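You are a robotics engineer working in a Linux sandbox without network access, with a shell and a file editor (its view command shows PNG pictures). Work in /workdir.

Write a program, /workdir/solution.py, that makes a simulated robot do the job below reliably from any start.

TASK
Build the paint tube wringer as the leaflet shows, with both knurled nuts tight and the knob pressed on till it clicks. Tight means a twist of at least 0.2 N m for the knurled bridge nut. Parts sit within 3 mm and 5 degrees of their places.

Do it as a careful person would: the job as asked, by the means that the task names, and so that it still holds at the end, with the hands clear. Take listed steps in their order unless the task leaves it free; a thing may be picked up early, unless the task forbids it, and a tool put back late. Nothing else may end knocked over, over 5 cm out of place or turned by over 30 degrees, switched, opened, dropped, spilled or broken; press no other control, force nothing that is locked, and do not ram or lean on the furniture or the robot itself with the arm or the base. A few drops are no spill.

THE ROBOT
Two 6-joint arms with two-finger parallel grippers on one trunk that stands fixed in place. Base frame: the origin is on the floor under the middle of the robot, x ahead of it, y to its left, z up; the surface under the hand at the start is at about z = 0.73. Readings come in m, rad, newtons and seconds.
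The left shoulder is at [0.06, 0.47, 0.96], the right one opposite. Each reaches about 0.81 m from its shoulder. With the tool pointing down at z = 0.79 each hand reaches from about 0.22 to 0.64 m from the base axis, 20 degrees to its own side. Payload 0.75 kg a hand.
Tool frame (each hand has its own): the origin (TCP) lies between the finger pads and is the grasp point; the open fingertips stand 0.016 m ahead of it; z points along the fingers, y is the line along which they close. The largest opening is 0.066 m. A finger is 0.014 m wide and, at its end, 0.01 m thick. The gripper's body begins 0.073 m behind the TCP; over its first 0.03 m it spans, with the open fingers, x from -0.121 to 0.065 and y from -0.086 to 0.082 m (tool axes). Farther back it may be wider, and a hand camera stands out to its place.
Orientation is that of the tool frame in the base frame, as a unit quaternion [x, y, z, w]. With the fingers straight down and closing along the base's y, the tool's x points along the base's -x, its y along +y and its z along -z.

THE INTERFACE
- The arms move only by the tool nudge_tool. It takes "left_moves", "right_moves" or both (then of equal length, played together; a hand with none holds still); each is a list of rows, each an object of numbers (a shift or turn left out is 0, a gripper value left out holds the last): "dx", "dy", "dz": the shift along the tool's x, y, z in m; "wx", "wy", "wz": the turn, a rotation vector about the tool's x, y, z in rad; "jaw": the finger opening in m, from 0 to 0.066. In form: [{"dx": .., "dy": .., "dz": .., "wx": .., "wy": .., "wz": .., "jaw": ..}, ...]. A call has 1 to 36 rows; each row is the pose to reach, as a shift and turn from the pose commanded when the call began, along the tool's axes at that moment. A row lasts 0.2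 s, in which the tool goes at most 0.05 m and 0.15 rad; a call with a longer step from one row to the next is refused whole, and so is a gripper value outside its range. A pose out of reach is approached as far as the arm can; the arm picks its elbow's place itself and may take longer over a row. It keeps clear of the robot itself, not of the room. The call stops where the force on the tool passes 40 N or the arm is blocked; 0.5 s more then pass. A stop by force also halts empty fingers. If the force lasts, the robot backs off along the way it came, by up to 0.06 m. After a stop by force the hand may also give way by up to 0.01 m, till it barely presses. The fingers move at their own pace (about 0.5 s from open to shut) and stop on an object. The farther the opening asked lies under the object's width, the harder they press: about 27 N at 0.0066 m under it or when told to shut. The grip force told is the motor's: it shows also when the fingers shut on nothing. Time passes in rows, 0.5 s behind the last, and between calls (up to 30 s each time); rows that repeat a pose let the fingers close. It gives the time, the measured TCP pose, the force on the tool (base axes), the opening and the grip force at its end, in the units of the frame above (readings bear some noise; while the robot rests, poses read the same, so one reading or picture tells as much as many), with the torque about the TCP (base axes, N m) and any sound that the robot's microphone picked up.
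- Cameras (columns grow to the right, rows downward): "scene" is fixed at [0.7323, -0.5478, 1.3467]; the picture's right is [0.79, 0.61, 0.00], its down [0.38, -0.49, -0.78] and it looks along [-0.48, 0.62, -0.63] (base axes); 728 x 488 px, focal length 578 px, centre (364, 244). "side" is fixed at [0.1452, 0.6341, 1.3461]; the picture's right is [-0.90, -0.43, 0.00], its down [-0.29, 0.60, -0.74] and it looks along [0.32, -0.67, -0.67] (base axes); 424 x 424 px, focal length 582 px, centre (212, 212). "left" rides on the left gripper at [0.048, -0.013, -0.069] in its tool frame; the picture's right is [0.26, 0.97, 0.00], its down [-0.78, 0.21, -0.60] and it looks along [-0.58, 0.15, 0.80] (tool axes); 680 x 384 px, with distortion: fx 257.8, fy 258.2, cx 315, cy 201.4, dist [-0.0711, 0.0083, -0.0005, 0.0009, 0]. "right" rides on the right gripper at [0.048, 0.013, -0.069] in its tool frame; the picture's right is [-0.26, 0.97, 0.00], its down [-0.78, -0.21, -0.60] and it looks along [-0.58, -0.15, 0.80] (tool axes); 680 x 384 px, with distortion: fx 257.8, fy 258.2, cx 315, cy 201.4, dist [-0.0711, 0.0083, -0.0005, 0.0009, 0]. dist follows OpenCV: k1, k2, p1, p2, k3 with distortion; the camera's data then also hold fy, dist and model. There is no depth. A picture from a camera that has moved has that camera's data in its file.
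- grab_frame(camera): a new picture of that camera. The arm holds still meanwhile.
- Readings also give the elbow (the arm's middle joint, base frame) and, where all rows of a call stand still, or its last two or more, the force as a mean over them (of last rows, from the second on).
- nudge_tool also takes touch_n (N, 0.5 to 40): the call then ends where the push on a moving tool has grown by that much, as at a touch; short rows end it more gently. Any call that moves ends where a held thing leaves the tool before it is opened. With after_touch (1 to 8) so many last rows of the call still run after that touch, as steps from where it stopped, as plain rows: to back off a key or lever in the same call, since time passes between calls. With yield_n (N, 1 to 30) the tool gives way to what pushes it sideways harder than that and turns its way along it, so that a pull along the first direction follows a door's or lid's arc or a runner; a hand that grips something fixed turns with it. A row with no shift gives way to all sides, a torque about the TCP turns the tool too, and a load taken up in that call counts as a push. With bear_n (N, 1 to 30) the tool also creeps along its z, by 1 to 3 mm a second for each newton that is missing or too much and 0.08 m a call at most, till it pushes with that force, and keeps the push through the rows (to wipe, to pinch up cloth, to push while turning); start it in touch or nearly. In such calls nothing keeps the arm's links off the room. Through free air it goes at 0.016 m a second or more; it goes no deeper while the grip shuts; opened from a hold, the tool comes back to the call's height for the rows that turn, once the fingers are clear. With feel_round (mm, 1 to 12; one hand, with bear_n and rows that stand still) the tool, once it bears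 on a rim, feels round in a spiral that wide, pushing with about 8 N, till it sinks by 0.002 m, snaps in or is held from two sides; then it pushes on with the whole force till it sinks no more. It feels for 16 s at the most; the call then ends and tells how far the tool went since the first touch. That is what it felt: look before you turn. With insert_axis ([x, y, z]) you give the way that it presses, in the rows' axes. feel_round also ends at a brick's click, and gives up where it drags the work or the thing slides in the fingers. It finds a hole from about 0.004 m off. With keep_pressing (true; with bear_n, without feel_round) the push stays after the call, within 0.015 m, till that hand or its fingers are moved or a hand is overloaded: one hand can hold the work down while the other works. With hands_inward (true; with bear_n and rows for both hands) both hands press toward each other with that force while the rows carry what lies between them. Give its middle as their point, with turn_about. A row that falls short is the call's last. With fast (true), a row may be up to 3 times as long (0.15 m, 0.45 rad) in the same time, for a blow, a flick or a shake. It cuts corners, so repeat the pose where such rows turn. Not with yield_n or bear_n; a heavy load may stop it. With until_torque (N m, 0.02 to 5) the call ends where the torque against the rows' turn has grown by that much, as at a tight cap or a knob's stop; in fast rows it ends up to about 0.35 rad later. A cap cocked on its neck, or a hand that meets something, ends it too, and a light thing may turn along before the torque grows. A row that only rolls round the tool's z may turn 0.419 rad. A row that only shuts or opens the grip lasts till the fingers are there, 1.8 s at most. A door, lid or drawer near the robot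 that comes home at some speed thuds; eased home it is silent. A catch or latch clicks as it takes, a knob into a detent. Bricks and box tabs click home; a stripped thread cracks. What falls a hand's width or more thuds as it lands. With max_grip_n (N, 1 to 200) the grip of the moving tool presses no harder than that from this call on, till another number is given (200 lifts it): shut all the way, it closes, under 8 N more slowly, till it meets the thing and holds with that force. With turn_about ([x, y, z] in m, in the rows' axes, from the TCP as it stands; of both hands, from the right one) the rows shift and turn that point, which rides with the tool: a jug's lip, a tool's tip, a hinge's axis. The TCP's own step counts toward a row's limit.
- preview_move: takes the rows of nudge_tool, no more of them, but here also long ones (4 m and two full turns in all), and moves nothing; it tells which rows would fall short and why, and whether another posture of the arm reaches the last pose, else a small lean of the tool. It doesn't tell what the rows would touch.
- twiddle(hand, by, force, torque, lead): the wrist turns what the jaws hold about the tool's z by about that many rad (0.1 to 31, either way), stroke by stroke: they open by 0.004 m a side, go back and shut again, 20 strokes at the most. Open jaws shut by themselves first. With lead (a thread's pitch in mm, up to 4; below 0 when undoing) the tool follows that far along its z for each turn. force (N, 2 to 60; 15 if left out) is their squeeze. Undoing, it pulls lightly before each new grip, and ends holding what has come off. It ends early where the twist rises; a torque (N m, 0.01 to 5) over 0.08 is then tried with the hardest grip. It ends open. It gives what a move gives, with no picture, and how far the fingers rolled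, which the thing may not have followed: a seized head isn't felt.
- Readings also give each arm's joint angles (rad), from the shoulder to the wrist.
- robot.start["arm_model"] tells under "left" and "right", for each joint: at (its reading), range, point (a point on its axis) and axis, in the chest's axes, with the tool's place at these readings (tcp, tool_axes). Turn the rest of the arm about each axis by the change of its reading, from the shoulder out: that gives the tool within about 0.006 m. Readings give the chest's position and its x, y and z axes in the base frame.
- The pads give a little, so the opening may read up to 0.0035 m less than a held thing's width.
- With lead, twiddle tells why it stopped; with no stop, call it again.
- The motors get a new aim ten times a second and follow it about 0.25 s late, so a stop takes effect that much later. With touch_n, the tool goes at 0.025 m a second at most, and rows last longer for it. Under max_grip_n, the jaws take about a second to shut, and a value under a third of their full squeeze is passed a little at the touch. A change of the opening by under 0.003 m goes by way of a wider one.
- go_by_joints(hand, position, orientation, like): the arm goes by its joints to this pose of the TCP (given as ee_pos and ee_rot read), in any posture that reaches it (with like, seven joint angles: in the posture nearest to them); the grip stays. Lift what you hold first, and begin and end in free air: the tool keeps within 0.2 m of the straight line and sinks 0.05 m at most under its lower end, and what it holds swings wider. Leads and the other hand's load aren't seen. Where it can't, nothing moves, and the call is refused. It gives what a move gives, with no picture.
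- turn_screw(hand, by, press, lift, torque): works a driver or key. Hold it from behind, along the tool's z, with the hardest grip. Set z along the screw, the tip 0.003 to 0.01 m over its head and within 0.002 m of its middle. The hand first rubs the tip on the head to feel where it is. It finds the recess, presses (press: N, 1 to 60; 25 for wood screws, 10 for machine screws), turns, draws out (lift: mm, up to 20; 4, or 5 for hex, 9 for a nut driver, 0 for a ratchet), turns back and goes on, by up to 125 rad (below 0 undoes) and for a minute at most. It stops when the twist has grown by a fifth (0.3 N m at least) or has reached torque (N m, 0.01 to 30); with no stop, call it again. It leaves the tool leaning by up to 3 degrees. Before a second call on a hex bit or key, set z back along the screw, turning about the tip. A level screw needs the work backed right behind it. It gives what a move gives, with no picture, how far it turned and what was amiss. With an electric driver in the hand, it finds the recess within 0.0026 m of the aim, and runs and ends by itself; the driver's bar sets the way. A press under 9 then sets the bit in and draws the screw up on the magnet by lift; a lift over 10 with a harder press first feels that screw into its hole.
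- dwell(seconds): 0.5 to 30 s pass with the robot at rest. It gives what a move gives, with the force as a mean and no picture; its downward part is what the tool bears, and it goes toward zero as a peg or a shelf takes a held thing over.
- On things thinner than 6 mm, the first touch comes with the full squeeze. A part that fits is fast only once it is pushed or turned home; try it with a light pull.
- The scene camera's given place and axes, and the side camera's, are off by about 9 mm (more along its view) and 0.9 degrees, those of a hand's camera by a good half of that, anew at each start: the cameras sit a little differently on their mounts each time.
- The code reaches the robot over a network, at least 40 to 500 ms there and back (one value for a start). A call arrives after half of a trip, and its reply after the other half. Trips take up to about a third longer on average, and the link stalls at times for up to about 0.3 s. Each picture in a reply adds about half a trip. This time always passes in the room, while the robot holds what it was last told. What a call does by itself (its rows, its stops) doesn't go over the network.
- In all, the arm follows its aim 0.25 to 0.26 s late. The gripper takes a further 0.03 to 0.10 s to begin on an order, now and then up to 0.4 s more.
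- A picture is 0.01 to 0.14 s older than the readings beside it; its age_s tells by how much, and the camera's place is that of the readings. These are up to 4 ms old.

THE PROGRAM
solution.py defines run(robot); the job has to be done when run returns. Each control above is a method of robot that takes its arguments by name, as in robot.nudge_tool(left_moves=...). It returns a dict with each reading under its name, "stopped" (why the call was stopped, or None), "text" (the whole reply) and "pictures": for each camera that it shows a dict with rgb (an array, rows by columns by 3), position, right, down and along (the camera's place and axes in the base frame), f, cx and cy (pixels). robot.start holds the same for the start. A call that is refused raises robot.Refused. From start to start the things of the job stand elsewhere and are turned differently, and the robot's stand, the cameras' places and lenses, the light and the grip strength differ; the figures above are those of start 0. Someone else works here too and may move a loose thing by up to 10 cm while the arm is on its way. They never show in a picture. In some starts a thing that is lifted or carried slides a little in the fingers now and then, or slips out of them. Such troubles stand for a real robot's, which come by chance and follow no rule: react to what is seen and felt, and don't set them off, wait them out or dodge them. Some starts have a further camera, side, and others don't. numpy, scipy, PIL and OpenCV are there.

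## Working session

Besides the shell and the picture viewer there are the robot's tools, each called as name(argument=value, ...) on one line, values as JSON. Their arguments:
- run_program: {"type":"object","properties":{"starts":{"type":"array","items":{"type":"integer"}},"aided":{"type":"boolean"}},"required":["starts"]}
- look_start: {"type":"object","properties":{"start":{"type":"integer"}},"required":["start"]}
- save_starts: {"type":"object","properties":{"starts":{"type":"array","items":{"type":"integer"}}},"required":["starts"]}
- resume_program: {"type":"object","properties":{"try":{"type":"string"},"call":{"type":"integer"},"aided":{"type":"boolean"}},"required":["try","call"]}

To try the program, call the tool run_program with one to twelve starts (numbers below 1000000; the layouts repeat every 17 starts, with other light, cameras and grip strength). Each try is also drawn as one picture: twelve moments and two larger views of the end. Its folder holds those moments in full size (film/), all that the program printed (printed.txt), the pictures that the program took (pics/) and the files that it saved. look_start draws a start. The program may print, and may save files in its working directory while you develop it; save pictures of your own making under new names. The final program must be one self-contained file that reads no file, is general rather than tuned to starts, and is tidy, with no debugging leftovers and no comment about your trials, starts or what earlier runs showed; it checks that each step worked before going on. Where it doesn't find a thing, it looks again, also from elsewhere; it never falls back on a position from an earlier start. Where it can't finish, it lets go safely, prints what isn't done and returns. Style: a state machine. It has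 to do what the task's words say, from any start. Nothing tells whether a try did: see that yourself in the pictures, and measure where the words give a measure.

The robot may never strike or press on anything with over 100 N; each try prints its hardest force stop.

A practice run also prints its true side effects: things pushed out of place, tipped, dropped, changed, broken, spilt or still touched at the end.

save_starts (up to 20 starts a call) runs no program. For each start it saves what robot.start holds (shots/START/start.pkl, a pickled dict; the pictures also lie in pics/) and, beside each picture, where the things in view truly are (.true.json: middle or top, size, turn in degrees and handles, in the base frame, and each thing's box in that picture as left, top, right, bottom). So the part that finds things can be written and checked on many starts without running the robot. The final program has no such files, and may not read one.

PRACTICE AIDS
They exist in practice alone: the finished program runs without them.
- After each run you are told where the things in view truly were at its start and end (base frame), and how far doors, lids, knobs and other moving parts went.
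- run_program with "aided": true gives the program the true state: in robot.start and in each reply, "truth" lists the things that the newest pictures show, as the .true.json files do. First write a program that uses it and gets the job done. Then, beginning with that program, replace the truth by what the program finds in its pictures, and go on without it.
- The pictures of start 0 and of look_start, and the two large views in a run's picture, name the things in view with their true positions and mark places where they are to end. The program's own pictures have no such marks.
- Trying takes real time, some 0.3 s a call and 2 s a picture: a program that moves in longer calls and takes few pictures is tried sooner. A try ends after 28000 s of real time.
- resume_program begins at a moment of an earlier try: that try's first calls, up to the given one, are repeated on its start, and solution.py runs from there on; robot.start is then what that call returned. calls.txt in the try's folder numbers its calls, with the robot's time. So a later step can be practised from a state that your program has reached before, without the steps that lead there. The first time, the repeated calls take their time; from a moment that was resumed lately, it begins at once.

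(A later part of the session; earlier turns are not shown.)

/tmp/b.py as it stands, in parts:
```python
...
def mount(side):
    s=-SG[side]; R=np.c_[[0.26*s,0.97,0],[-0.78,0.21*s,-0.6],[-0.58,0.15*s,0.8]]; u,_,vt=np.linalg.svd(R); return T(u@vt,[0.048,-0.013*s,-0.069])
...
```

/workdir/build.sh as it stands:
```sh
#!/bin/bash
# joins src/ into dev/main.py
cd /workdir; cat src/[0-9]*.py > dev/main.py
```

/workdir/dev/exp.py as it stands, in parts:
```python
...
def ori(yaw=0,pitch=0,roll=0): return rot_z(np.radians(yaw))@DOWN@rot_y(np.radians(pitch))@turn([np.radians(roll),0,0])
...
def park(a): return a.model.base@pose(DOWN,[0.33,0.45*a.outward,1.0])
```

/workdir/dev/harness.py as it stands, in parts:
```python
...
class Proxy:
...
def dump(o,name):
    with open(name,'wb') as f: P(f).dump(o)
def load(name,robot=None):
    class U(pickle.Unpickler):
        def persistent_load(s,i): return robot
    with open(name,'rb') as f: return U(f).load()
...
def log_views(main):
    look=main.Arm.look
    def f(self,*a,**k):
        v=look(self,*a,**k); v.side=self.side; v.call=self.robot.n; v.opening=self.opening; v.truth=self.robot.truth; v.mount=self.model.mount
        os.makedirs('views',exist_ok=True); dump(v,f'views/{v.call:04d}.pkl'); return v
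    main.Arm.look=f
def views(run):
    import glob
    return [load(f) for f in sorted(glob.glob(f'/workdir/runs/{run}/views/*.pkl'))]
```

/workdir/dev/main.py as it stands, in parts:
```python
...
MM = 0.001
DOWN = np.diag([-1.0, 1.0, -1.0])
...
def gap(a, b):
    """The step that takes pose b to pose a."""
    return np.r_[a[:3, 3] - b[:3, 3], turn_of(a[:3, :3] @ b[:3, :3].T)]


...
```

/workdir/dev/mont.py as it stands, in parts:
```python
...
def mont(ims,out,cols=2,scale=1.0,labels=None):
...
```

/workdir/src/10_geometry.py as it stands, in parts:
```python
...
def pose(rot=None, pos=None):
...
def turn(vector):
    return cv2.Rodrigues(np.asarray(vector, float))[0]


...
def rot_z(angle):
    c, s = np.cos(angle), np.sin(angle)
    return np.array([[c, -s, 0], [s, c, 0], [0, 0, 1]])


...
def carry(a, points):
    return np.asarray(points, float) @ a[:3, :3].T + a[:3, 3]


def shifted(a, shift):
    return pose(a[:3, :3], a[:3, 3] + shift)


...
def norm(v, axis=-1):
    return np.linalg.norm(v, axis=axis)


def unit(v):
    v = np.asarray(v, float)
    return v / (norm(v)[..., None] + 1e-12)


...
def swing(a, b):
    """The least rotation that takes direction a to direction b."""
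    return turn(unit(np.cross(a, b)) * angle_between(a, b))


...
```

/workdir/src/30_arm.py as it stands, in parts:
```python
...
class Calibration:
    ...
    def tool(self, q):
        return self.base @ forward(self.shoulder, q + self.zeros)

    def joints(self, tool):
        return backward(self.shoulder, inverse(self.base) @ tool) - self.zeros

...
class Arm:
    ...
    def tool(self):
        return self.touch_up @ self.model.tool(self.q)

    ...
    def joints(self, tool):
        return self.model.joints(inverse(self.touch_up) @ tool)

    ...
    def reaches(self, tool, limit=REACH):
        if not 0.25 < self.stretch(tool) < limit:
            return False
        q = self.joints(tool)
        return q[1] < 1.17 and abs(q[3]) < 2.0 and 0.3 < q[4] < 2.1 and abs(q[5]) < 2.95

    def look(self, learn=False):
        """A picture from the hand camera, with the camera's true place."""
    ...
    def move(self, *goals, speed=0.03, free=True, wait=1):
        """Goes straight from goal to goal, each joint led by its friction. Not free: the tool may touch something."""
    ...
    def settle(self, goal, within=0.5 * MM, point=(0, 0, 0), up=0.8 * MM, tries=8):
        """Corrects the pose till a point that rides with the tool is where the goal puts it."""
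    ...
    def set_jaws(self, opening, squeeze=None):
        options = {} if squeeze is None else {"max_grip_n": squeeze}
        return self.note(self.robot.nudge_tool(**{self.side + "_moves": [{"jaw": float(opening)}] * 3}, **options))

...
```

```bash
cd /workdir; cat src/30_arm.py; cat dev/harness.py dev/exp.py dev/mont.py; cat solution.py
```

```text
# ---------------------------------------------------------------------------------------------- arms

UPPER_ARM, ELBOW_OFFSET, FOREARM, HAND = 0.3059, 0.1959, 0.300, 0.1998
REACH = 0.592
OPEN = 0.066
ROW_KEYS = ("dx", "dy", "dz", "wx", "wy", "wz")


def forward(shoulder, q):
    """Tool pose for the angles of waist, shoulder, elbow, forearm roll, wrist bend and wrist roll."""
    waist = rot_z(q[0])
    forearm = waist @ rot_y(q[1] + q[2])
    tool = forearm @ rot_z(q[3]) @ rot_y(q[4]) @ rot_z(q[5])
    upper = waist @ rot_y(q[1] + ELBOW_OFFSET)[:, 2]
    return pose(tool, shoulder + upper * UPPER_ARM + forearm[:, 2] * FOREARM + tool[:, 2] * HAND)


def backward(shoulder, tool):
    """The joint angles for a tool pose, with the elbow up."""
    wrist = tool[:3, 3] - tool[:3, 2] * HAND - shoulder
    span = np.clip(norm(wrist), 0.05, UPPER_ARM + FOREARM - 1e-6)
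    waist, slope = np.arctan2(wrist[1], wrist[0]), np.arctan2(np.hypot(wrist[0], wrist[1]), wrist[2])
    upper = slope - np.arccos((UPPER_ARM ** 2 + span ** 2 - FOREARM ** 2) / (2 * UPPER_ARM * span)) - ELBOW_OFFSET
    fore = slope + np.arccos((FOREARM ** 2 + span ** 2 - UPPER_ARM ** 2) / (2 * FOREARM * span))
    rest = (rot_z(waist) @ rot_y(fore)).T @ tool[:3, :3]
    return np.array([waist, upper, fore - upper, np.arctan2(rest[1, 2], rest[0, 2]),
                     np.arccos(np.clip(rest[2, 2], -1, 1)), np.arctan2(rest[2, 1], -rest[2, 0])])


class Calibration:
    """Turns an arm's read joint angles into its true pose: joint zeros, the arm's foot, the camera's mount."""

    SPREAD = np.r_[0.02, 0.01, 0.01, 0.05, 0.04, 0.06, 0.03, 0.03, 0.005, 0.005, 0.005, 0.03, [0.006] * 3, [0.007] * 3]

    def __init__(self, shoulder, base, mount):
        self.shoulder, self.base_guess, self.mount_guess = shoulder, base, mount
        self.sightings = []
        self._set(np.zeros(18))

    def _set(self, values):
        self.values, self.zeros = values, values[:6]
        self.base = stepped(self.base_guess, values[6:12])
        self.mount = stepped(self.mount_guess, values[12:])

    def tool(self, q):
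        return self.base @ forward(self.shoulder, q + self.zeros)

    def joints(self, tool):
        return backward(self.shoulder, inverse(self.base) @ tool) - self.zeros

    def add(self, q, view):
        lever = np.eye(6)
        lever[:3, 3:] = np.cross(np.eye(3), view.place[:3, 2] * 0.085).T
        spread = lever @ np.linalg.inv(view.information) @ lever.T + np.diag(np.r_[[0.25 * MM] * 3, [0.0008] * 3] ** 2)
        self.sightings.append((q, view.place, np.linalg.cholesky(np.linalg.inv(spread)).T @ lever))

        def errors(values):
            self._set(values)
            misses = [weight @ gap(place, self.tool(q) @ self.mount) for q, place, weight in self.sightings]
            return np.concatenate(misses + [values / self.SPREAD])

        self._set(least_squares(errors, self.values, x_scale=self.SPREAD, loss="soft_l1", f_scale=3, max_nfev=8).x)


class Friction:
    """How far each joint trails its command: a sag, and a dead band against the way it moves."""

    def __init__(self):
        self.state = np.c_[np.zeros(6), [4.5, 11, 5.5, 3, 3.5, 4.5]] * 1e-3
        self.spread = np.array([np.diag([5e-3, 2.5e-3]) ** 2] * 6)

    def lag(self, ways):
        return self.state[:, 0] + ways * self.state[:, 1]

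    def unsettle(self, amount):
        self.spread += np.diag([amount, amount / 3]) ** 2

    def learn(self, ways, lags, noise):
        for j in np.nonzero(np.abs(ways) > 0.9)[0]:
            row = np.array([1, ways[j]])
            gain = self.spread[j] @ row / (row @ self.spread[j] @ row + noise ** 2)
            self.state[j] += gain * np.clip(lags[j] - row @ self.state[j], -0.012, 0.012)
            self.spread[j] -= np.outer(gain, row @ self.spread[j])
        self.state[:, 1] = np.clip(self.state[:, 1], 0.001, 0.03)


class Arm:
    """One arm with its camera. Poses given to it and taken from it are true ones, in the mat's frame."""

    def __init__(self, robot, side, mat):
        start = robot.start
        self.robot, self.side = robot, side
        self.outward = 1 if side == "left" else -1
        self.shoulder = np.array(start["chest position"]) + start["arm_model"][side]["point"][1]
        self.note(start)
        self.command = self.read
        self.model = Calibration(self.shoulder, inverse(mat), inverse(self.read) @ View(start["pictures"][side]).read)
        self.friction = Friction()
        self.ways = np.zeros(6)
        self.aim = self.q
        self.touch_up = np.eye(4)

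    def note(self, reply):
        self.read = pose(Rotation.from_quat(reply[self.side + "_ee_rot"]).as_matrix(), reply[self.side + "_ee_pos"])
        self.q = backward(self.shoulder, self.read)
        self.opening = reply[self.side + "_gripper_width"]
        self.force = np.array(reply.get(self.side + "_mean force", reply[self.side + "_contact_force"]))
        self.reply = reply
        return reply

    @property
    def tool(self):
        return self.touch_up @ self.model.tool(self.q)

    @property
    def root(self):
        return carry(self.model.base, self.shoulder)

    def joints(self, tool):
        return self.model.joints(inverse(self.touch_up) @ tool)

    def stretch(self, tool):
        return norm(tool[:3, 3] - tool[:3, 2] * HAND - self.root)

    def reaches(self, tool, limit=REACH):
        if not 0.25 < self.stretch(tool) < limit:
            return False
        q = self.joints(tool)
        return q[1] < 1.17 and abs(q[3]) < 2.0 and 0.3 < q[4] < 2.1 and abs(q[5]) < 2.95

    def look(self, learn=False):
        """A picture from the hand camera, with the camera's true place."""
        view = View(self.robot.grab_frame(camera=self.side)["pictures"][self.side])
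        self.read = view.read @ inverse(self.model.mount_guess)
        self.q = backward(self.shoulder, self.read)
        guess = self.model.tool(self.q) @ self.model.mount
        fit = GridFit(view)
        if len(self.model.sightings) < 6 or not fit.run(guess, blind=False):
            fit.run(guess, blind=True)
            if len(self.model.sightings) >= 6 and norm(gap(view.place, guess)[:3]) > 8 * MM:
                view.place, view.located = guess, False
        if view.located and learn:
            self.model.add(self.q, view)
        elif view.located:
            self.touch_up = view.place @ inverse(guess)
        else:
            view.place = self.touch_up @ guess
        view.tool = view.place @ inverse(self.model.mount)
        return view

    def _route(self, start, goal, speed):
        """Joint angles along a straight line of the tool; the wrist roll goes the way its range allows."""
        a, b = forward(self.shoulder, start), forward(self.shoulder, goal)
        tip = turn_of(swing(a[:3, 2], b[:3, 2]))
        spin = abs(goal[5] - start[5]) + abs(goal[0] - start[0]) + abs(goal[3] - start[3]) + norm(tip)
        count = max(norm(b[:3, 3] - a[:3, 3]) / speed, spin / min(0.12, speed * 8))
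        shares = np.arange(1, int(count) + 2) / (int(count) + 1)
        if count > 4:
            shares = np.r_[shares[0] / 3, shares[:-1], 1 - shares[0] / 3, 1 - shares[0] / 9, 1]
        route = []
        for share in shares:
            q = backward(self.shoulder, pose(turn(tip * share) @ a[:3, :3], a[:3, 3] + share * (b - a)[:3, 3]))
            q[5] = start[5] + share * (goal[5] - start[5])
            route.append(q)
        return route

    def _send(self, commands, **options):
        """Plays commanded poses, split where a step or a call would be too long. True if all were played."""
        poses, last = [], self.command
        for command in commands:
            step = gap(command, last)
            parts = int(max(norm(step[:3]) / 0.048, norm(step[3:]) / 0.145)) + 1
            poses += [stepped(last, step * (k + 1) / parts) for k in range(parts)]
            last = command
        while poses:
            batch, poses = poses[:36], poses[36:]
            local = [inverse(self.command) @ p for p in batch]
            rows = [dict(zip(ROW_KEYS, np.r_[p[:3, 3], turn_of(p[:3, :3])].tolist())) for p in local]
            reply = self.note(self.robot.nudge_tool(**{self.side + "_moves": rows}, **options))
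            if reply["stopped"] or "short" in reply["text"]:
                self.command = self.read
                return False
            self.command = batch[-1]
        return True

    def move(self, *goals, speed=0.03, free=True, wait=1):
        """Goes straight from goal to goal, each joint led by its friction. Not free: the tool may touch something."""
        route = [self.q if free else self.aim]
        for goal in goals:
            route += self._route(route[-1], self.joints(goal), speed)
        commands, held = [], route[0].copy()
        for q in route[1:]:
            moving = np.abs(q - held) > 0.0006
            self.ways = np.where(moving, np.sign(q - held), self.ways)
            held = np.where(moving, q, held)
            commands.append(forward(self.shoulder, q + self.friction.lag(self.ways)))
        travel = np.abs(route[-1] - route[0]).max()
        self.aim = route[-1]
        done = self._send(commands + commands[-1:] * wait)
        self.friction.unsettle(0.0008 + 0.006 * min(travel, 0.6))
        if done and free:
            lags = backward(self.shoulder, self.command) - self.q
            self.friction.learn(self.ways, lags, 0.0015 + 0.12 * min(speed, travel / 3))
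        return done

    def settle(self, goal, within=0.5 * MM, point=(0, 0, 0), up=0.8 * MM, tries=8):
        """Corrects the pose till a point that rides with the tool is where the goal puts it."""
        for _ in range(tries):
            miss = carry(goal, point) - carry(self.tool, point)
            if norm(miss[:2]) < within and abs(miss[2]) < max(up, within) and norm(gap(goal, self.tool)[3:]) < 0.008 + 6 * within:
                return True
            self.move(goal, speed=0.008)
        return False

    def set_jaws(self, opening, squeeze=None):
        options = {} if squeeze is None else {"max_grip_n": squeeze}
        return self.note(self.robot.nudge_tool(**{self.side + "_moves": [{"jaw": float(opening)}] * 3}, **options))

    def reset_command(self, goal=None):
        """Goes by the joints to a pose in free air, so that the commanded pose is known exactly again."""
        self.aim = self.q if goal is None else self.joints(goal)
        self.command = forward(self.shoulder, self.aim + self.friction.lag(0))
        self.ways = np.zeros(6)
        self.note(self.robot.go_by_joints(hand=self.side, position=self.command[:3, 3].tolist(),
                                          orientation=Rotation.from_matrix(self.command[:3, :3]).as_quat().tolist(),
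                                          like=self.reply[self.side + "_joint angles"]))


"""dev only: logs views, counts calls, pickles state"""
import pickle, sys, os, time, numpy as np
np.set_printoptions(precision=2,suppress=True,linewidth=190)
class Proxy:
    def __init__(s,robot): s._r=robot; s.start=robot.start; s.Refused=robot.Refused; s.n=0; s.truth=robot.start.get('truth'); s.f=open('replies.txt','a')
    def __getattr__(s,k):
        if k.startswith('__'): raise AttributeError(k)
        def f(**kw):
            s.n+=1
            r=getattr(s._r,k)(**kw)
            if r.get('truth'): s.truth=r['truth']
            t=[l for l in r['text'].splitlines() if not l.startswith(('chest','left_elbow','right_elbow','left joints','right joints','truth'))]
            print(s.n,k,{a:(b if not a.endswith('moves') else len(b)) for a,b in kw.items()},' | '.join(t),file=s.f,flush=True)
            return r
        return f
class P(pickle.Pickler):
    def persistent_id(s,o): return 'robot' if isinstance(o,Proxy) else None
def dump(o,name):
    with open(name,'wb') as f: P(f).dump(o)
def load(name,robot=None):
    class U(pickle.Unpickler):
        def persistent_load(s,i): return robot
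    with open(name,'rb') as f: return U(f).load()
VIEWS=[]
def log_views(main):
    look=main.Arm.look
    def f(self,*a,**k):
        v=look(self,*a,**k); v.side=self.side; v.call=self.robot.n; v.opening=self.opening; v.truth=self.robot.truth; v.mount=self.model.mount
        os.makedirs('views',exist_ok=True); dump(v,f'views/{v.call:04d}.pkl'); return v
    main.Arm.look=f
def views(run):
    import glob
    return [load(f) for f in sorted(glob.glob(f'/workdir/runs/{run}/views/*.pkl'))]
from main import *
import harness as H, main
def ori(yaw=0,pitch=0,roll=0): return rot_z(np.radians(yaw))@DOWN@rot_y(np.radians(pitch))@turn([np.radians(roll),0,0])
def vantage(arm,target,dist,yaw,lean):
    """tool pose looking at the target"""
    R=turn(lean)@rot_z(yaw)@DOWN; C=R@arm.model.mount[:3,:3]
    G=pose(R,target-dist*(C@unit([0,-0.3,1]))-R@arm.model.mount[:3,3]); return G
TOUR=((0.30,0,0,0),(0.26,-50,0,0),(0.22,-100,0,0),(0.22,-40,20,0),(0.22,-10,0,25),(0.22,20,-15,0),(0.22,60,0,0),(0.22,100,0,-10),(0.22,40,10,-20),(0.2,0,0,0))
def calibrate(arm):
    for dist,yaw,lx,ly in TOUR:
        o=arm.outward; az=np.arctan2(*(-arm.root[1::-1]))
        for k in range(12):
            G=vantage(arm,np.array([0,0.06*o,0])+unit(arm.root*[1,1,0])*0.02*k,dist,az+np.radians(yaw)*o,rot_z(az)@np.radians([lx*o,ly,0]))
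            if arm.reaches(G,0.57): break
        else: print('skip'); continue
        G[2,3]=max(G[2,3],0.135)
        arm.move(G,wait=2); pre=arm.model.tool(arm.q)@arm.model.mount; v=arm.look(learn=True); e=gap(v.place,arm.model.tool(arm.q)@arm.model.mount); e0=gap(v.place,pre)
        print(arm.side,v.located,'pre',e0[:3]*1e3,np.degrees(e0[3:]),'post',e[:3]*1e3,'mount',arm.model.values[12:15]*1e3)
def setup(robot):
    robot=H.Proxy(robot); H.log_views(main)
    mat=find_mat([View(p) for p in robot.start['pictures'].values()])
    L,R=Arm(robot,'left',mat),Arm(robot,'right',mat)
    return robot,L,R
def park(a): return a.model.base@pose(DOWN,[0.33,0.45*a.outward,1.0])
import sys,pickle,cv2,numpy as np
def mont(ims,out,cols=2,scale=1.0,labels=None):
    o=[]
    for i,im in enumerate(ims):
        im=cv2.resize(im,None,fx=scale,fy=scale,interpolation=cv2.INTER_CUBIC) if scale!=1 else im.copy()
        if labels: cv2.putText(im,str(labels[i]),(4,16),0,0.5,(0,255,255),1,cv2.LINE_AA)
        o.append(im)
    h=max(i.shape[0] for i in o); w=max(i.shape[1] for i in o)
    o=[cv2.copyMakeBorder(i,0,h-i.shape[0],0,w-i.shape[1],0) for i in o]
    while len(o)%cols: o.append(np.zeros_like(o[0]))
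    cv2.imwrite(out,np.vstack([np.hstack(o[i:i+cols]) for i in range(0,len(o),cols)]))
if __name__=='__main__':
    log=pickle.load(open(sys.argv[1],'rb'))
    idx=eval(sys.argv[2]); cols=int(sys.argv[3]) if len(sys.argv)>3 else 2; sc=float(sys.argv[4]) if len(sys.argv)>4 else 1
    mont([np.ascontiguousarray(log[i]['pic']['rgb'][...,::-1]) for i in idx],'/workdir/v/a.png',cols,sc,[f"{i} {log[i]['tag']} {log[i]['cam']}" for i in idx])
import sys; sys.path.insert(0,'/workdir/dev')
from exp import *
def run(robot):
    robot,L,R=setup(robot)
    for a in(L,R): a.reset_command()
    R.move(park(R)); calibrate(L); L.move(park(L)); calibrate(R); R.move(park(R))
    H.dump((L,R),f'state_{robot.n}.pkl'); print('calls',robot.n)
    a=L if L.stretch(pose(DOWN,[0,0,0.1]))<R.stretch(pose(DOWN,[0,0,0.1])) else R
    for G in (pose(ori(-90),[0.02,0,0.16]),pose(ori(-90),[0.02,0,0.13]),pose(ori(-90),[0.023,0.002,0.13]),pose(ori(0),[-0.06,0.1*a.outward,0.1]),pose(ori(0),[-0.06,0.1*a.outward,0.05])):
        print('goal',a.side,round(a.stretch(G),3))
        for i in range(6):
            a.move(G,speed=0.03 if i==0 else 0.008); e=gap(a.tool,G); print('  ',e[:3]*1e3,np.degrees(e[3:]),(a.q-a.aim)*1e3,a.ways)
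        v=a.look(); e=gap(a.tool,G); print('  seen',v.located,e[:3]*1e3,'c',a.friction.state[:,0]*1e3,'h',a.friction.state[:,1]*1e3)
```

View /workdir/start0/pics/000_scene.png

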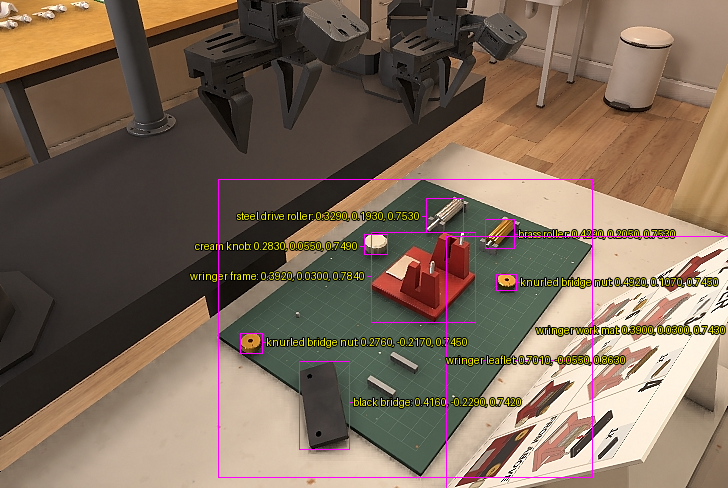

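```bash
cd /workdir; ls runs runs/006_start13 runs/006_start13/* | head -60; cat shots/13/*/*scene*.true.json 2>/dev/null | head -c 3500; ls -R shots/13
```

```text
runs/006_start13/calls.txt
runs/006_start13/film.png
runs/006_start13/printed.txt
runs/006_start13/replies.txt
runs/006_start13/solution.py
runs/006_start13/state_45.pkl

runs:
002_start4
003_start4
004_start0
004_start11
004_start13
004_start15
004_start3
004_start5
005_start5
006_start13
006_start3

runs/006_start13:
calls.txt
film
film.png
pics
printed.txt
replies.txt
solution.py
state_45.pkl
views

runs/006_start13/film:
00_0s.png
01_15s.png
02_25s.png
03_39s.png
04_53s.png
05_69s.png
06_75s.png
07_92s.png
08_111s.png
09_124s.png
10_134s.png
11_146s.png

runs/006_start13/pics:
000_left.json
000_left.png
000_right.json
000_right.png
000_scene.json
000_scene.png
000_side.json
000_side.png
006_left.json
006_left.png
009_left.json
009_left.png
011_left.json
011_left.png
{"time_s": 0.0, "things": [{"name": "steel drive roller", "centre": [0.33, 0.243, 0.753], "size": [0.022, 0.022, 0.112], "yaw": 0.0, "tilt": 90, "foot_top_z": [0.74, 0.766], "box": [368, 168, 391, 209]}, {"name": "brass roller", "centre": [0.43, 0.255, 0.753], "size": [0.022, 0.022, 0.089], "yaw": 0.0, "tilt": 90, "foot_top_z": [0.74, 0.766], "box": [425, 178, 445, 212]}, {"name": "black bridge", "centre": [0.486, -0.179, 0.743], "size": [0.104, 0.046, 0.017], "yaw": 178.0, "tilt": 33, "foot_top_z": [0.723, 0.762], "box": [357, 394, 445, 455]}, {"name": "knurled bridge nut", "centre": [0.375, -0.178, 0.745], "size": [0.027, 0.027, 0.014], "yaw": -135.0, "tilt": 0, "foot_top_z": [0.738, 0.752], "box": [308, 386, 330, 408]}, {"name": "knurled bridge nut", "centre": [0.53, 0.004, 0.745], "size": [0.027, 0.027, 0.014], "yaw": 105.0, "tilt": 0, "foot_top_z":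 [0.738, 0.752], "box": [453, 310, 473, 329]}, {"name": "cream knob", "centre": [0.323, -0.112, 0.749], "size": [0.04, 0.04, 0.023], "yaw": -116.0, "tilt": 0, "foot_top_z": [0.738, 0.761], "box": [287, 331, 315, 358]}, {"name": "wringer frame", "centre": [0.393, 0.08, 0.784], "size": [0.116, 0.115, 0.093], "yaw": -90.0, "tilt": 0, "foot_top_z": [0.738, 0.831], "box": [342, 210, 430, 298]}, {"name": "wringer work mat", "centre": [0.39, 0.08, 0.743], "size": [0.52, 0.34, 0.027], "yaw": -90.0, "tilt": 0, "foot_top_z": [0.73, 0.757], "box": [214, 153, 513, 445]}, {"name": "wringer leaflet", "centre": [0.709, 0.126, 0.863], "size": [0.42, 0.193, 0.265], "yaw": -80.0, "tilt": 0, "foot_top_z": [0.73, 0.995], "box": [521, 73, 728, 427]}]}shots/13:
pics
start.pkl

shots/13/pics:
000_left.json
000_left.png
000_left.true.json
000_right.json
000_right.png
000_right.true.json
000_scene.json
000_scene.png
000_scene.true.json
000_side.json
000_side.png
000_side.true.json
```

```bash
cd /workdir; ls v; python3 -c "
import pickle
for r in ('002_start4','003_start4'):
    try:
        log=pickle.load(open(f'runs/{r}/log.pkl','rb'))
        print(r,[(i,l['tag'],l['cam']) for i,l in enumerate(log)])
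    except Exception as e: print(r,e)
"; cat runs/006_start13/calls.txt | tail -8; tail -3 runs/006_start13/replies.txt
```

```text
a.png
b.png
scene0.png
scene1.png
scene2.png
002_start4 [Errno 2] No such file or directory: 'runs/002_start4/log.pkl'
003_start4 [(0, 'F0', 'right'), (1, 'F1', 'right'), (2, 'F2', 'right'), (3, 'F3', 'right'), (4, 'F4', 'right'), (5, 'F5', 'right'), (6, 'F6', 'right'), (7, 'F7', 'right'), (8, 'F8', 'right'), (9, 'F9', 'right'), (10, 'F10', 'right'), (11, 'F11', 'right'), (12, 'F12', 'right'), (13, 'F13', 'right'), (14, 'F14', 'right'), (15, 'F15', 'right'), (16, 'F16', 'right'), (17, 'F17', 'right'), (18, 'black bridge', 'right'), (19, 'black bridge', 'right'), (20, 'cream knob', 'right'), (21, 'cream knob', 'right'), (22, 'knurled bridge nut', 'right'), (23, 'knurled bridge nut', 'right'), (24, 'steel drive roller', 'left'), (25, 'steel drive roller', 'left'), (26, 'steel drive roller', 'left'), (27, 'steel drive roller', 'left'), (28, 'brass roller', 'left'), (29, 'brass roller', 'left'), (30, 'brass roller', 'left'), (31, 'brass roller', 'left'), (32, 'F0', 'left'), (33, 'F1', 'left'), (34, 'F2', 'left'), (35, 'F3', 'left'), (36, 'F4', 'left'), (37, 'F5', 'left'), (38, 'F6', 'left'), (39, 'F7', 'left')]
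73 139.3 s grab_frame
74 140.6 s nudge_tool
75 141.8 s nudge_tool
76 142.8 s nudge_tool
77 143.9 s nudge_tool
78 144.9 s nudge_tool
79 145.9 s nudge_tool
80 146.1 s grab_frame
78 nudge_tool {'left_moves': 2} clock: 144.9 | left_ee_pos: [0.3286, 0.1771, 0.7871] | left_ee_rot: [-0.026, 0.999, -0.024, -0.005] | left_contact_force: [2.0, -1.8, -1.3] | left_ft_torque: [-0.01, 0.02, -0.02] | left_gripper_width: 0.0658 | left_gripper_force: 0.1 | left_joint angles: [0.808, 0.452, 0.0, 1.929, 0.059, 0.735, 0.817] | right_ee_pos: [0.3282, -0.4405, 1.0079] | right_ee_rot: [0.057, 0.998, 0.029, 0.005] | right_contact_force: [0.5, 0.9, 0.4] | right_ft_torque: [-0.01, -0.02, -0.01] | right_gripper_width: 0.0659 | right_gripper_force: 0.0 | right_joint angles: [0.066, -0.29, 0.0, 2.053, 0.059, 1.361, 0.169]
79 nudge_tool {'left_moves': 2} clock: 145.9 | left_ee_pos: [0.328, 0.1777, 0.7879] | left_ee_rot: [-0.025, 0.999, -0.024, -0.007] | left_contact_force: [1.6, -1.5, -2.3] | left_ft_torque: [0.0, -0.05, 0.0] | left_gripper_width: 0.0658 | left_gripper_force: 0.1 | left_joint angles: [0.808, 0.45, 0.0, 1.929, 0.063, 0.74, 0.81] | right_ee_pos: [0.3282, -0.4406, 1.0079] | right_ee_rot: [0.057, 0.998, 0.029, 0.005] | right_contact_force: [-0.2, -1.2, 0.6] | right_ft_torque: [0.0, 0.0, 0.03] | right_gripper_width: 0.0659 | right_gripper_force: 0.1 | right_joint angles: [0.066, -0.29, 0.0, 2.053, 0.059, 1.361, 0.169]
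80 grab_frame {'camera': 'left'} taken
```

```bash
cd /workdir; python3 dev/mont.py runs/003_start4/log.pkl "[24,26,28,32,35,37]" 2 1.0; cp v/a.png v/c.png
```

```text
(no output)
```

View /workdir/v/c.png

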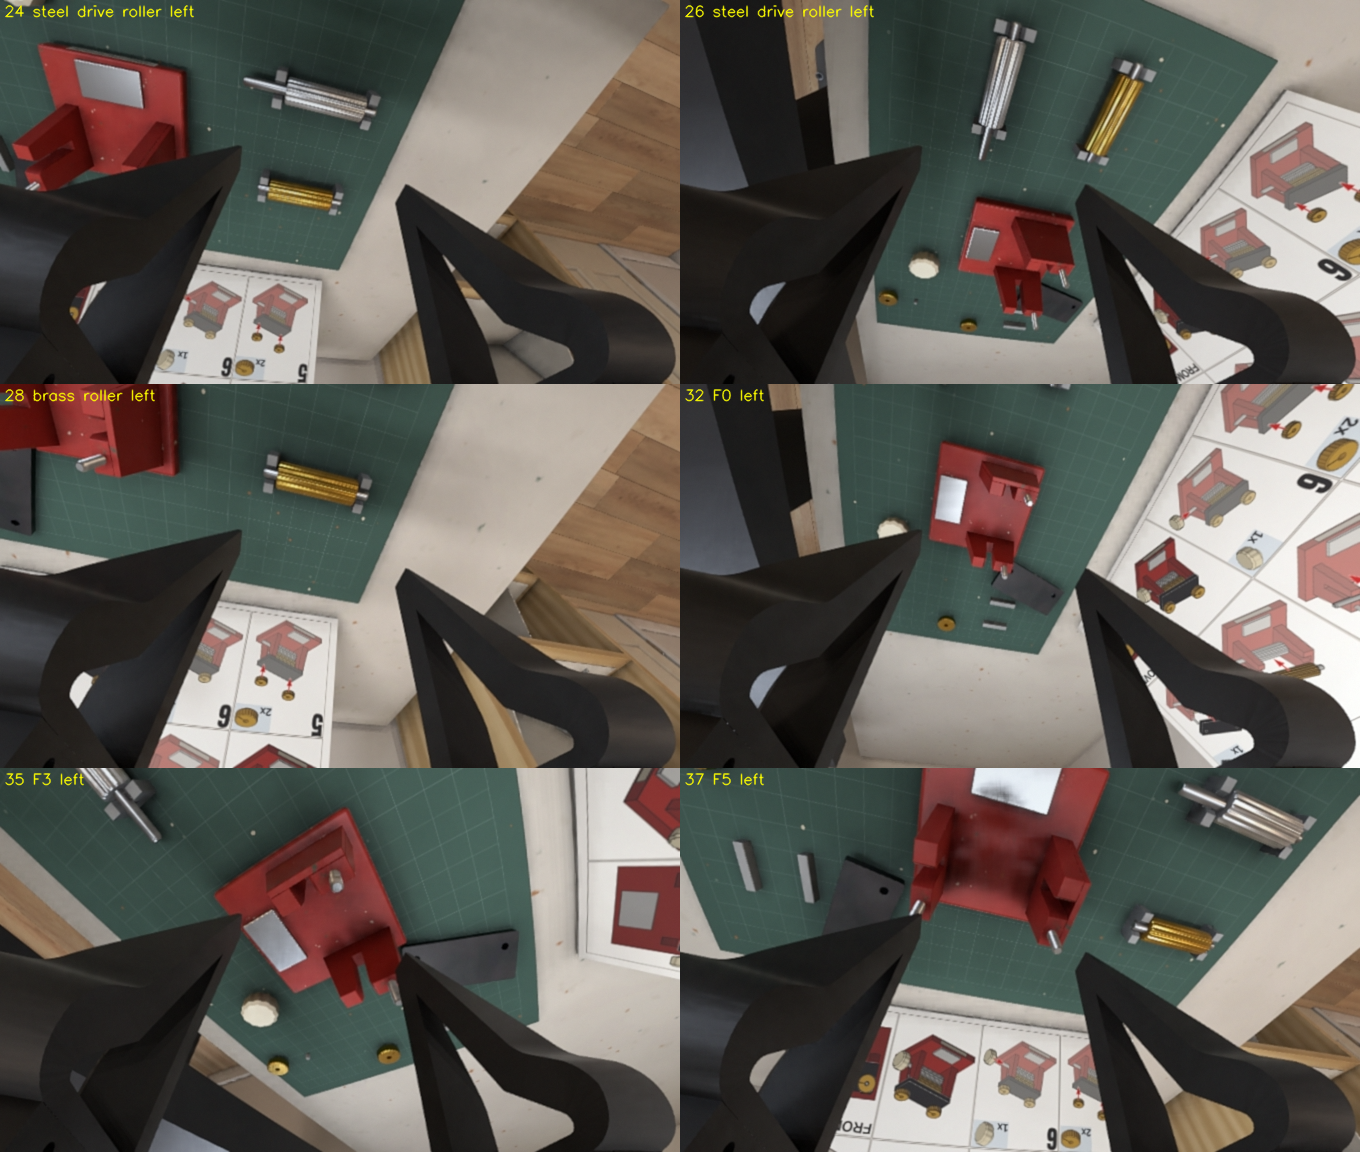

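```bash
cd /workdir; cat > dev/layouts.py <<'E'
import json,glob,numpy as np
def things(s):
    T={}
    for f in sorted(glob.glob(f'/workdir/shots/{s}/pics/*.true.json')):
        for t in json.load(open(f))['things']: T[(t['name'],tuple(t['centre']))]=t
    return list(T.values())
if __name__=='__main__':
  for s in range(17):
    T=things(s); m=np.array([t for t in T if 'mat' in t['name']][0]['centre'])
    def d(p,z): return '%3d/%3d'%tuple(1000*np.linalg.norm([p[0]-.06,p[1]-y,z+.2-.96]) for y in(.47,-.47))
    o=f'{s:2d} mat {m[0]:.2f},{m[1]:5.2f} stL {d(m+[.036,.041,0],.83)} stR {d(m+[.036,-.041,0],.83)}'
    for t in T:
        n={'black bridge':'B','knurled bridge nut':'N','cream knob':'K'}.get(t['name'])
        if n: c=np.array(t['centre']); o+=f" |{n} {1e3*(c[0]-m[0]):4.0f},{1e3*(c[1]-m[1]):4.0f} t{t['tilt']:2d} {d(c,.755)}"+(f" y{t['yaw']:4.0f}" if n=='B' else '')
    print(o)
E
python3 dev/layouts.py
```

```text
 0 mat 0.39, 0.03 stL 545/656 stR 608/591 |B   26,-259 t15 784/429 y 139 |N  102,  77 t 0 564/720 |N -114,-247 t 0 720/332 |K -107,  25 t 0 471/570
 1 mat 0.44, 0.03 stL 580/686 stR 639/623 |B   -1,-221 t16 761/470 y 120 |N -115, -59 t 0 565/514 |N  121, -80 t 0 722/653 |K  103,  85 t 0 599/758
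 2 mat 0.49, 0.08 stL 586/755 stR 638/693 |B  -95,-266 t 0 736/439 y  -7 |N  106, 154 t 0 585/884 |N -144,-183 t 0 640/465 |K  147,-106 t 0 760/728
 3 mat 0.34, 0.03 stL 513/630 stR 579/561 |B  120,   7 t16 589/645 y  67 |N -126,-248 t 0 705/295 |N  -37,-150 t 0 638/426 |K   57,-115 t 0 649/511
 4 mat 0.39, 0.08 stL 510/698 stR 569/630 |B   95,-106 t16 653/614 y -20 |N  -12,-206 t 0 675/468 |N -146,-157 t 0 577/433 |K  -98, -59 t 0 505/543
 5 mat 0.34, 0.13 stL 440/718 stR 499/645 |B   33,-140 t 5 573/556 y -79 |N  136,-158 t 0 648/606 |N  -62,-146 t 0 532/503 |K  -42,-273 t39 657/404
 6 mat 0.44, 0.03 stL 580/686 stR 639/623 |B -137,-239 t 7 721/356 y  88 |N -118, 117 t 0 415/670 |N  123,-111 t 0 746/635 |K -127, -20 t 0 525/542
 7 mat 0.44,-0.07 stL 653/610 stR 717/553 |B   21,-162 t 4 808/466 y -80 |N   35,-267 t44 907/435 |N  147, -19 t 0 768/650 |K -130,-200 t 0 781/320
 8 mat 0.34, 0.13 stL 440/718 stR 499/645 |B   94,-167 t 2 630/572 y-172 |N  107,-104 t 0 589/629 |N   -1, -97 t 0 518/575 |K   72,-231 t 0 670/509
 9 mat 0.49, 0.18 stL 532/836 stR 575/770 |B   85,-217 t16 722/672 y-164 |N  153,  74 t 0 621/929 |N  -35,-248 t 0 667/563 |K -119,-253 t 0 625/504
10 mat 0.49, 0.18 stL 532/836 stR 575/770 |B   18,-116 t16 604/697 y-180 |N   89, -38 t 0 613/802 |N   17,-294 t 0 735/571 |K  -66,-301 t 0 694/504
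11 mat 0.49,-0.02 stL 650/680 stR 709/623 |B   19,-151 t16 782/539 y 122 |N  109, -77 t 0 782/655 |N -143, -33 t 0 596/506 |K  107,-162 t 0 844/609
12 mat 0.44, 0.08 stL 547/726 stR 603/661 |B  139, -51 t16 681/719 y  89 |N  116, 158 t 0 547/864 |N -101,-215 t 0 666/435 |K  -56,-331 t 0 790/391
13 mat 0.39, 0.08 stL 510/698 stR 569/630 |B   96,-259 t33 776/515 y 178 |N  -15,-258 t 0 720/429 |N  140, -76 t 0 661/667 |K  -67,-192 t 0 638/444
14 mat 0.44, 0.03 stL 580/686 stR 639/623 |B  -48,-264 t14 778/407 y-126 |N  102,  98 t 0 591/768 |N  120,  35 t 0 643/732 |K -142,-147 t 0 633/425
15 mat 0.44,-0.02 stL 616/647 stR 678/587 |B   56,-228 t 4 840/489 y  14 |N  100, -78 t 0 743/607 |N   -2,-109 t 0 708/509 |K -135,-271 t39 799/303
16 mat 0.44, 0.13 stL 517/767 stR 568/700 |B   36,-276 t13 743/527 y -86 |N  124,  56 t 0 578/827 |N -109, -42 t 0 468/620 |K -126, 121 t 0 335/764
```

```bash
cd /workdir; cat >> dev/exp.py <<'E'
def resume(robot,f):
    robot=H.Proxy(robot); H.log_views(main); robot.n=int(f.split('_')[-1].split('.')[0])
    L,R=H.load('/workdir/runs/'+f,robot)[:2]
    return robot,L,R
def truth(robot,name,near=None):
    robot.grab_frame(camera='scene'); T=robot.truth
    m=np.array([t for t in T if 'mat' in t['name']][0]['centre']); m[2]=0.738
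    c=[(np.array(t['centre'])-m,t) for t in T if name in t['name']]
    if near is not None: c.sort(key=lambda k:norm(k[0]-near))
    return c[0] if c else (None,None)
def tell(robot,*names):
    robot.grab_frame(camera='scene'); T=robot.truth
    m=np.array([t for t in T if 'mat' in t['name']][0]['centre']); m[2]=0.738
    for t in T:
        if any(n in t['name'] for n in names): print('   T',t['name'],(np.array(t['centre'])-m)*1e3,'yaw',t['yaw'],'tilt',t['tilt'])
def up(G,h): return shifted(G,[0,0,h])
def aim_cam(arm,target,eye,roll=0):
    """tool pose with the camera at eye looking at target (target in the free upper part of the picture)"""
    d=unit(np.array(target)-eye); look=arm.model.mount[:3,:3]@unit([0,-0.35,1])
    R0=rot_z(roll)@DOWN; R=swing(R0@look,d)@R0
    return pose(R,eye-R@arm.model.mount[:3,3])
def short(r): return ' | '.join(l for l in r['text'].splitlines() if not l.startswith(('chest','left_e','right_e','left_j','right_j','truth','left_ft','right_ft','clock')))
E
cat > solution.py <<'E'
import sys; sys.path.insert(0,'/workdir/dev')
from exp import *
def run(robot):
    robot,L,R=resume(robot,'006_start3/state_45.pkl')
    for name,p,z in (('steel',[-0.06,0.163+0.0115,0.019],0.044),('brass',[0.04,0.175,0.019],0.065)):
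        G=pose(ori(-90),p)
        L.move(up(G,0.12)); L.set_jaws(0.04); L.look(); L.move(up(G,0.03)); L.settle(up(G,0.03),1*MM); L.look(); L.move(G,speed=0.01); 
        print(name,'err',gap(L.tool,G)[:3]*1e3); r=L.set_jaws(0.0); print(r['left_gripper_width'],r['left_gripper_force']); L.look()
        tell(robot,name)
        L.move(up(G,0.11),speed=0.015); L.look(); tell(robot,name); print(L.tool[:3,3]*1e3)
        P=pose(ori(-90),[0.020,0,z])
        L.move(up(P,0.085)); L.settle(up(P,0.045),0.7*MM); L.look(); L.settle(up(P,0.045),0.7*MM); tell(robot,name); print(L.tool[:3,3]*1e3)
        L.move(P,speed=0.006,free=False); print('down',L.tool[:3,3]*1e3,L.force); tell(robot,name,'frame'); L.look()
        L.set_jaws(0.034); L.move(up(P,0.09),speed=0.015); L.look(); tell(robot,name,'frame')
    H.dump((L,R),f'state_{robot.n}.pkl'); print('calls',robot.n)
E
./build.sh
```

```text
(no output)
```

resume_program(try="006_start3", call=45, aided=true)

```text
start 3: the program ran to its end; ended at 205 s after 66 calls; force stops 0; side effects: none; picture: runs/007_start3/film.png
truly, at the start (base frame, m): steel drive roller middle [0.28, 0.193, 0.753], turned 0.0 degrees; brass roller middle [0.38, 0.205, 0.753], turned 0.0 degrees; black bridge middle [0.46, 0.037, 0.745], turned 67.0 degrees; knurled bridge nut middle [0.214, -0.218, 0.745], turned -92.0 degrees; knurled bridge nut middle [0.303, -0.12, 0.745], turned 69.0 degrees; cream knob middle [0.397, -0.085, 0.749], turned -129.0 degrees; wringer frame middle [0.343, 0.03, 0.784], turned -90.0 degrees; wringer work mat middle [0.34, 0.03, 0.743], turned -90.0 degrees; wringer leaflet middle [0.637, 0.118, 0.863], turned -89.0 degrees
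truly, at the end (base frame, m): steel drive roller middle [0.36, 0.018, 0.776], turned 0.0 degrees; brass roller middle [0.36, 0.031, 0.797], turned 0.0 degrees; black bridge middle [0.46, 0.037, 0.745], turned 67.0 degrees; knurled bridge nut middle [0.214, -0.218, 0.745], turned -92.0 degrees; knurled bridge nut middle [0.303, -0.12, 0.745], turned 69.0 degrees; cream knob middle [0.397, -0.085, 0.749], turned -129.0 degrees; wringer frame middle [0.342, 0.03, 0.784], turned -90.0 degrees; wringer work mat middle [0.34, 0.03, 0.743], turned -90.0 degrees; wringer leaflet middle [0.637, 0.118, 0.863], turned -89.0 degrees
steel err [-1.    2.45 -0.36]
0.0212 22.9
   T steel drive roller [-60. 163.  15.] yaw 0.0 tilt 90
   T steel drive roller [-61. 161. 124.] yaw 0.0 tilt 90
[-60.37 174.26 127.52]
   T steel drive roller [ 19. -14.  86.] yaw 0.0 tilt 90
[19.75 -0.41 89.85]
down [21.16  0.94 47.85] [-1.8  2.7  7.1]
   T steel drive roller [ 20. -12.  47.] yaw -37.0 tilt 80
   T wringer frame [ 2.  0. 46.] yaw -90.0 tilt 0
   T steel drive roller [ 20. -12.  38.] yaw 0.0 tilt 90
   T wringer frame [ 2.  0. 46.] yaw -90.0 tilt 0
brass err [ 0.45 -0.5   0.85]
0.0213 22.8
   T brass roller [ 40. 175.  15.] yaw 0.0 tilt 90
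   T brass roller [ 40. 177. 124.] yaw -1.0 tilt 90
[ 39.2  175.41 128.43]
   T brass roller [ 19.   1. 106.] yaw -1.0 tilt 90
[ 19.86  -0.25 110.23]
down [20.23 -0.89 66.54] [ 0.8 -1.3 -1.3]
   T brass roller [20.  0. 62.] yaw 0.0 tilt 90
   T wringer frame [ 2.  0. 46.] yaw -90.0 tilt 0
   T brass roller [20.  1. 59.] yaw 0.0 tilt 90
   T wringer frame [ 2.  0. 46.] yaw -90.0 tilt 0
calls 111
```

```bash
cd /workdir; cat > dev/show.py <<'E'
import sys; sys.path.insert(0,'/workdir/dev')
from main import *
import harness as H
from mont import mont
run=sys.argv[1]; V=H.views(run); idx=eval(sys.argv[2]) if len(sys.argv)>2 else range(len(V))
cols=int(sys.argv[3]) if len(sys.argv)>3 else 2; sc=float(sys.argv[4]) if len(sys.argv)>4 else 1
crop=eval(sys.argv[5]) if len(sys.argv)>5 else None
print(len(V),[v.call for v in V])
f=lambda im: im if crop is None else im[crop[1]:crop[3],crop[0]:crop[2]]
mont([np.ascontiguousarray(f(V[i].rgb)[...,::-1]) for i in idx],'/workdir/v/a.png',cols,sc,[f'{i} c{V[i].call} {V[i].side} {V[i].located}' for i in idx])
E
python3 dev/show.py 007_start3 "[2,3,4,5,6,12]" 2 1
```

```text
14 [48, 50, 53, 56, 65, 77, 80, 84, 86, 89, 92, 98, 107, 110]
```

View /workdir/v/a.png

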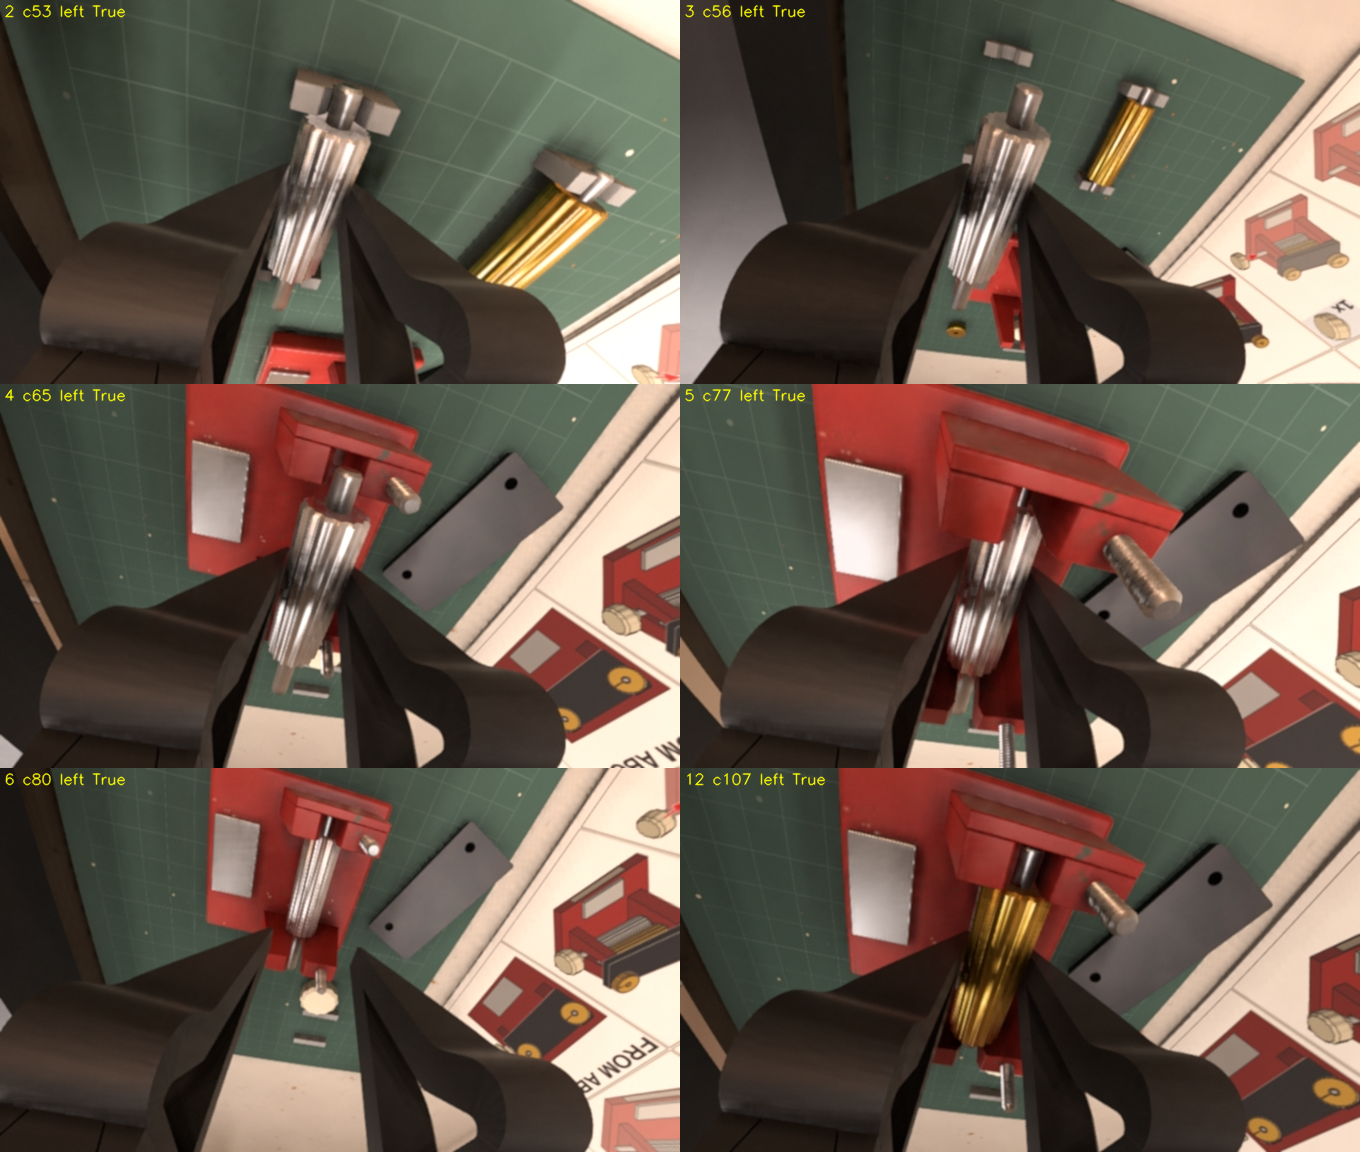

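```bash
cd /workdir; python3 dev/show.py 007_start3 "[2,3,4,5]" 4 4 "(250,240,330,340)"; cat > solution.py <<'E'
import sys; sys.path.insert(0,'/workdir/dev')
from exp import *
def run(robot):
    robot,L,R=resume(robot,'007_start3/state_111.pkl')
    # close views of the shaft end
    L.move(park(L))
    for eye,roll in (([0.02,-0.13,0.13],90),([-0.03,-0.13,0.11],45),([0.07,-0.13,0.11],135),([0.02,-0.085,0.16],90)):
        G=aim_cam(R,[0.02,-0.06,0.038],np.array(eye),np.radians(roll)); print(G[:3,3],R.reaches(G))
    for yaw in (90,-90,0,180):
        G=pose(ori(yaw),[0.02,-0.07+(0.02 if yaw==90 else -0.02),0.075]) 
        print(yaw,R.reaches(G))
    # knob
    c,t=truth(robot,'knob'); G=pose(ori(90),[c[0],c[1],0.020])
    R.move(up(G,0.12)); R.look(); R.move(up(G,0.03)); R.settle(up(G,0.03),1*MM); R.look(); R.move(G,speed=0.01)
    r=R.set_jaws(0.0); print(short(r)); R.look(); R.move(up(G,0.12),speed=0.015); R.look(); tell(robot,'knob')
    # show its underside to the left camera
    S=pose(turn([np.radians(100),0,0])@ori(90),[-0.02,-0.05,0.24]); print(R.reaches(S),R.joints(S))
    R.move(shifted(pose(ori(90),S[:3,3]),[0,-0.05,0]),S)
    tip=carry(S,[0,0,0.02])
    for d in ([0,0.12,0.02],[0.03,0.11,0.05]):
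        G=aim_cam(L,tip,tip+d,np.radians(90)); print(L.reaches(G),L.joints(G),G[:3,3])
    H.dump((L,R),f'state_{robot.n}.pkl'); print('calls',robot.n)
E
```

```text
14 [48, 50, 53, 56, 65, 77, 80, 84, 86, 89, 92, 98, 107, 110]
```

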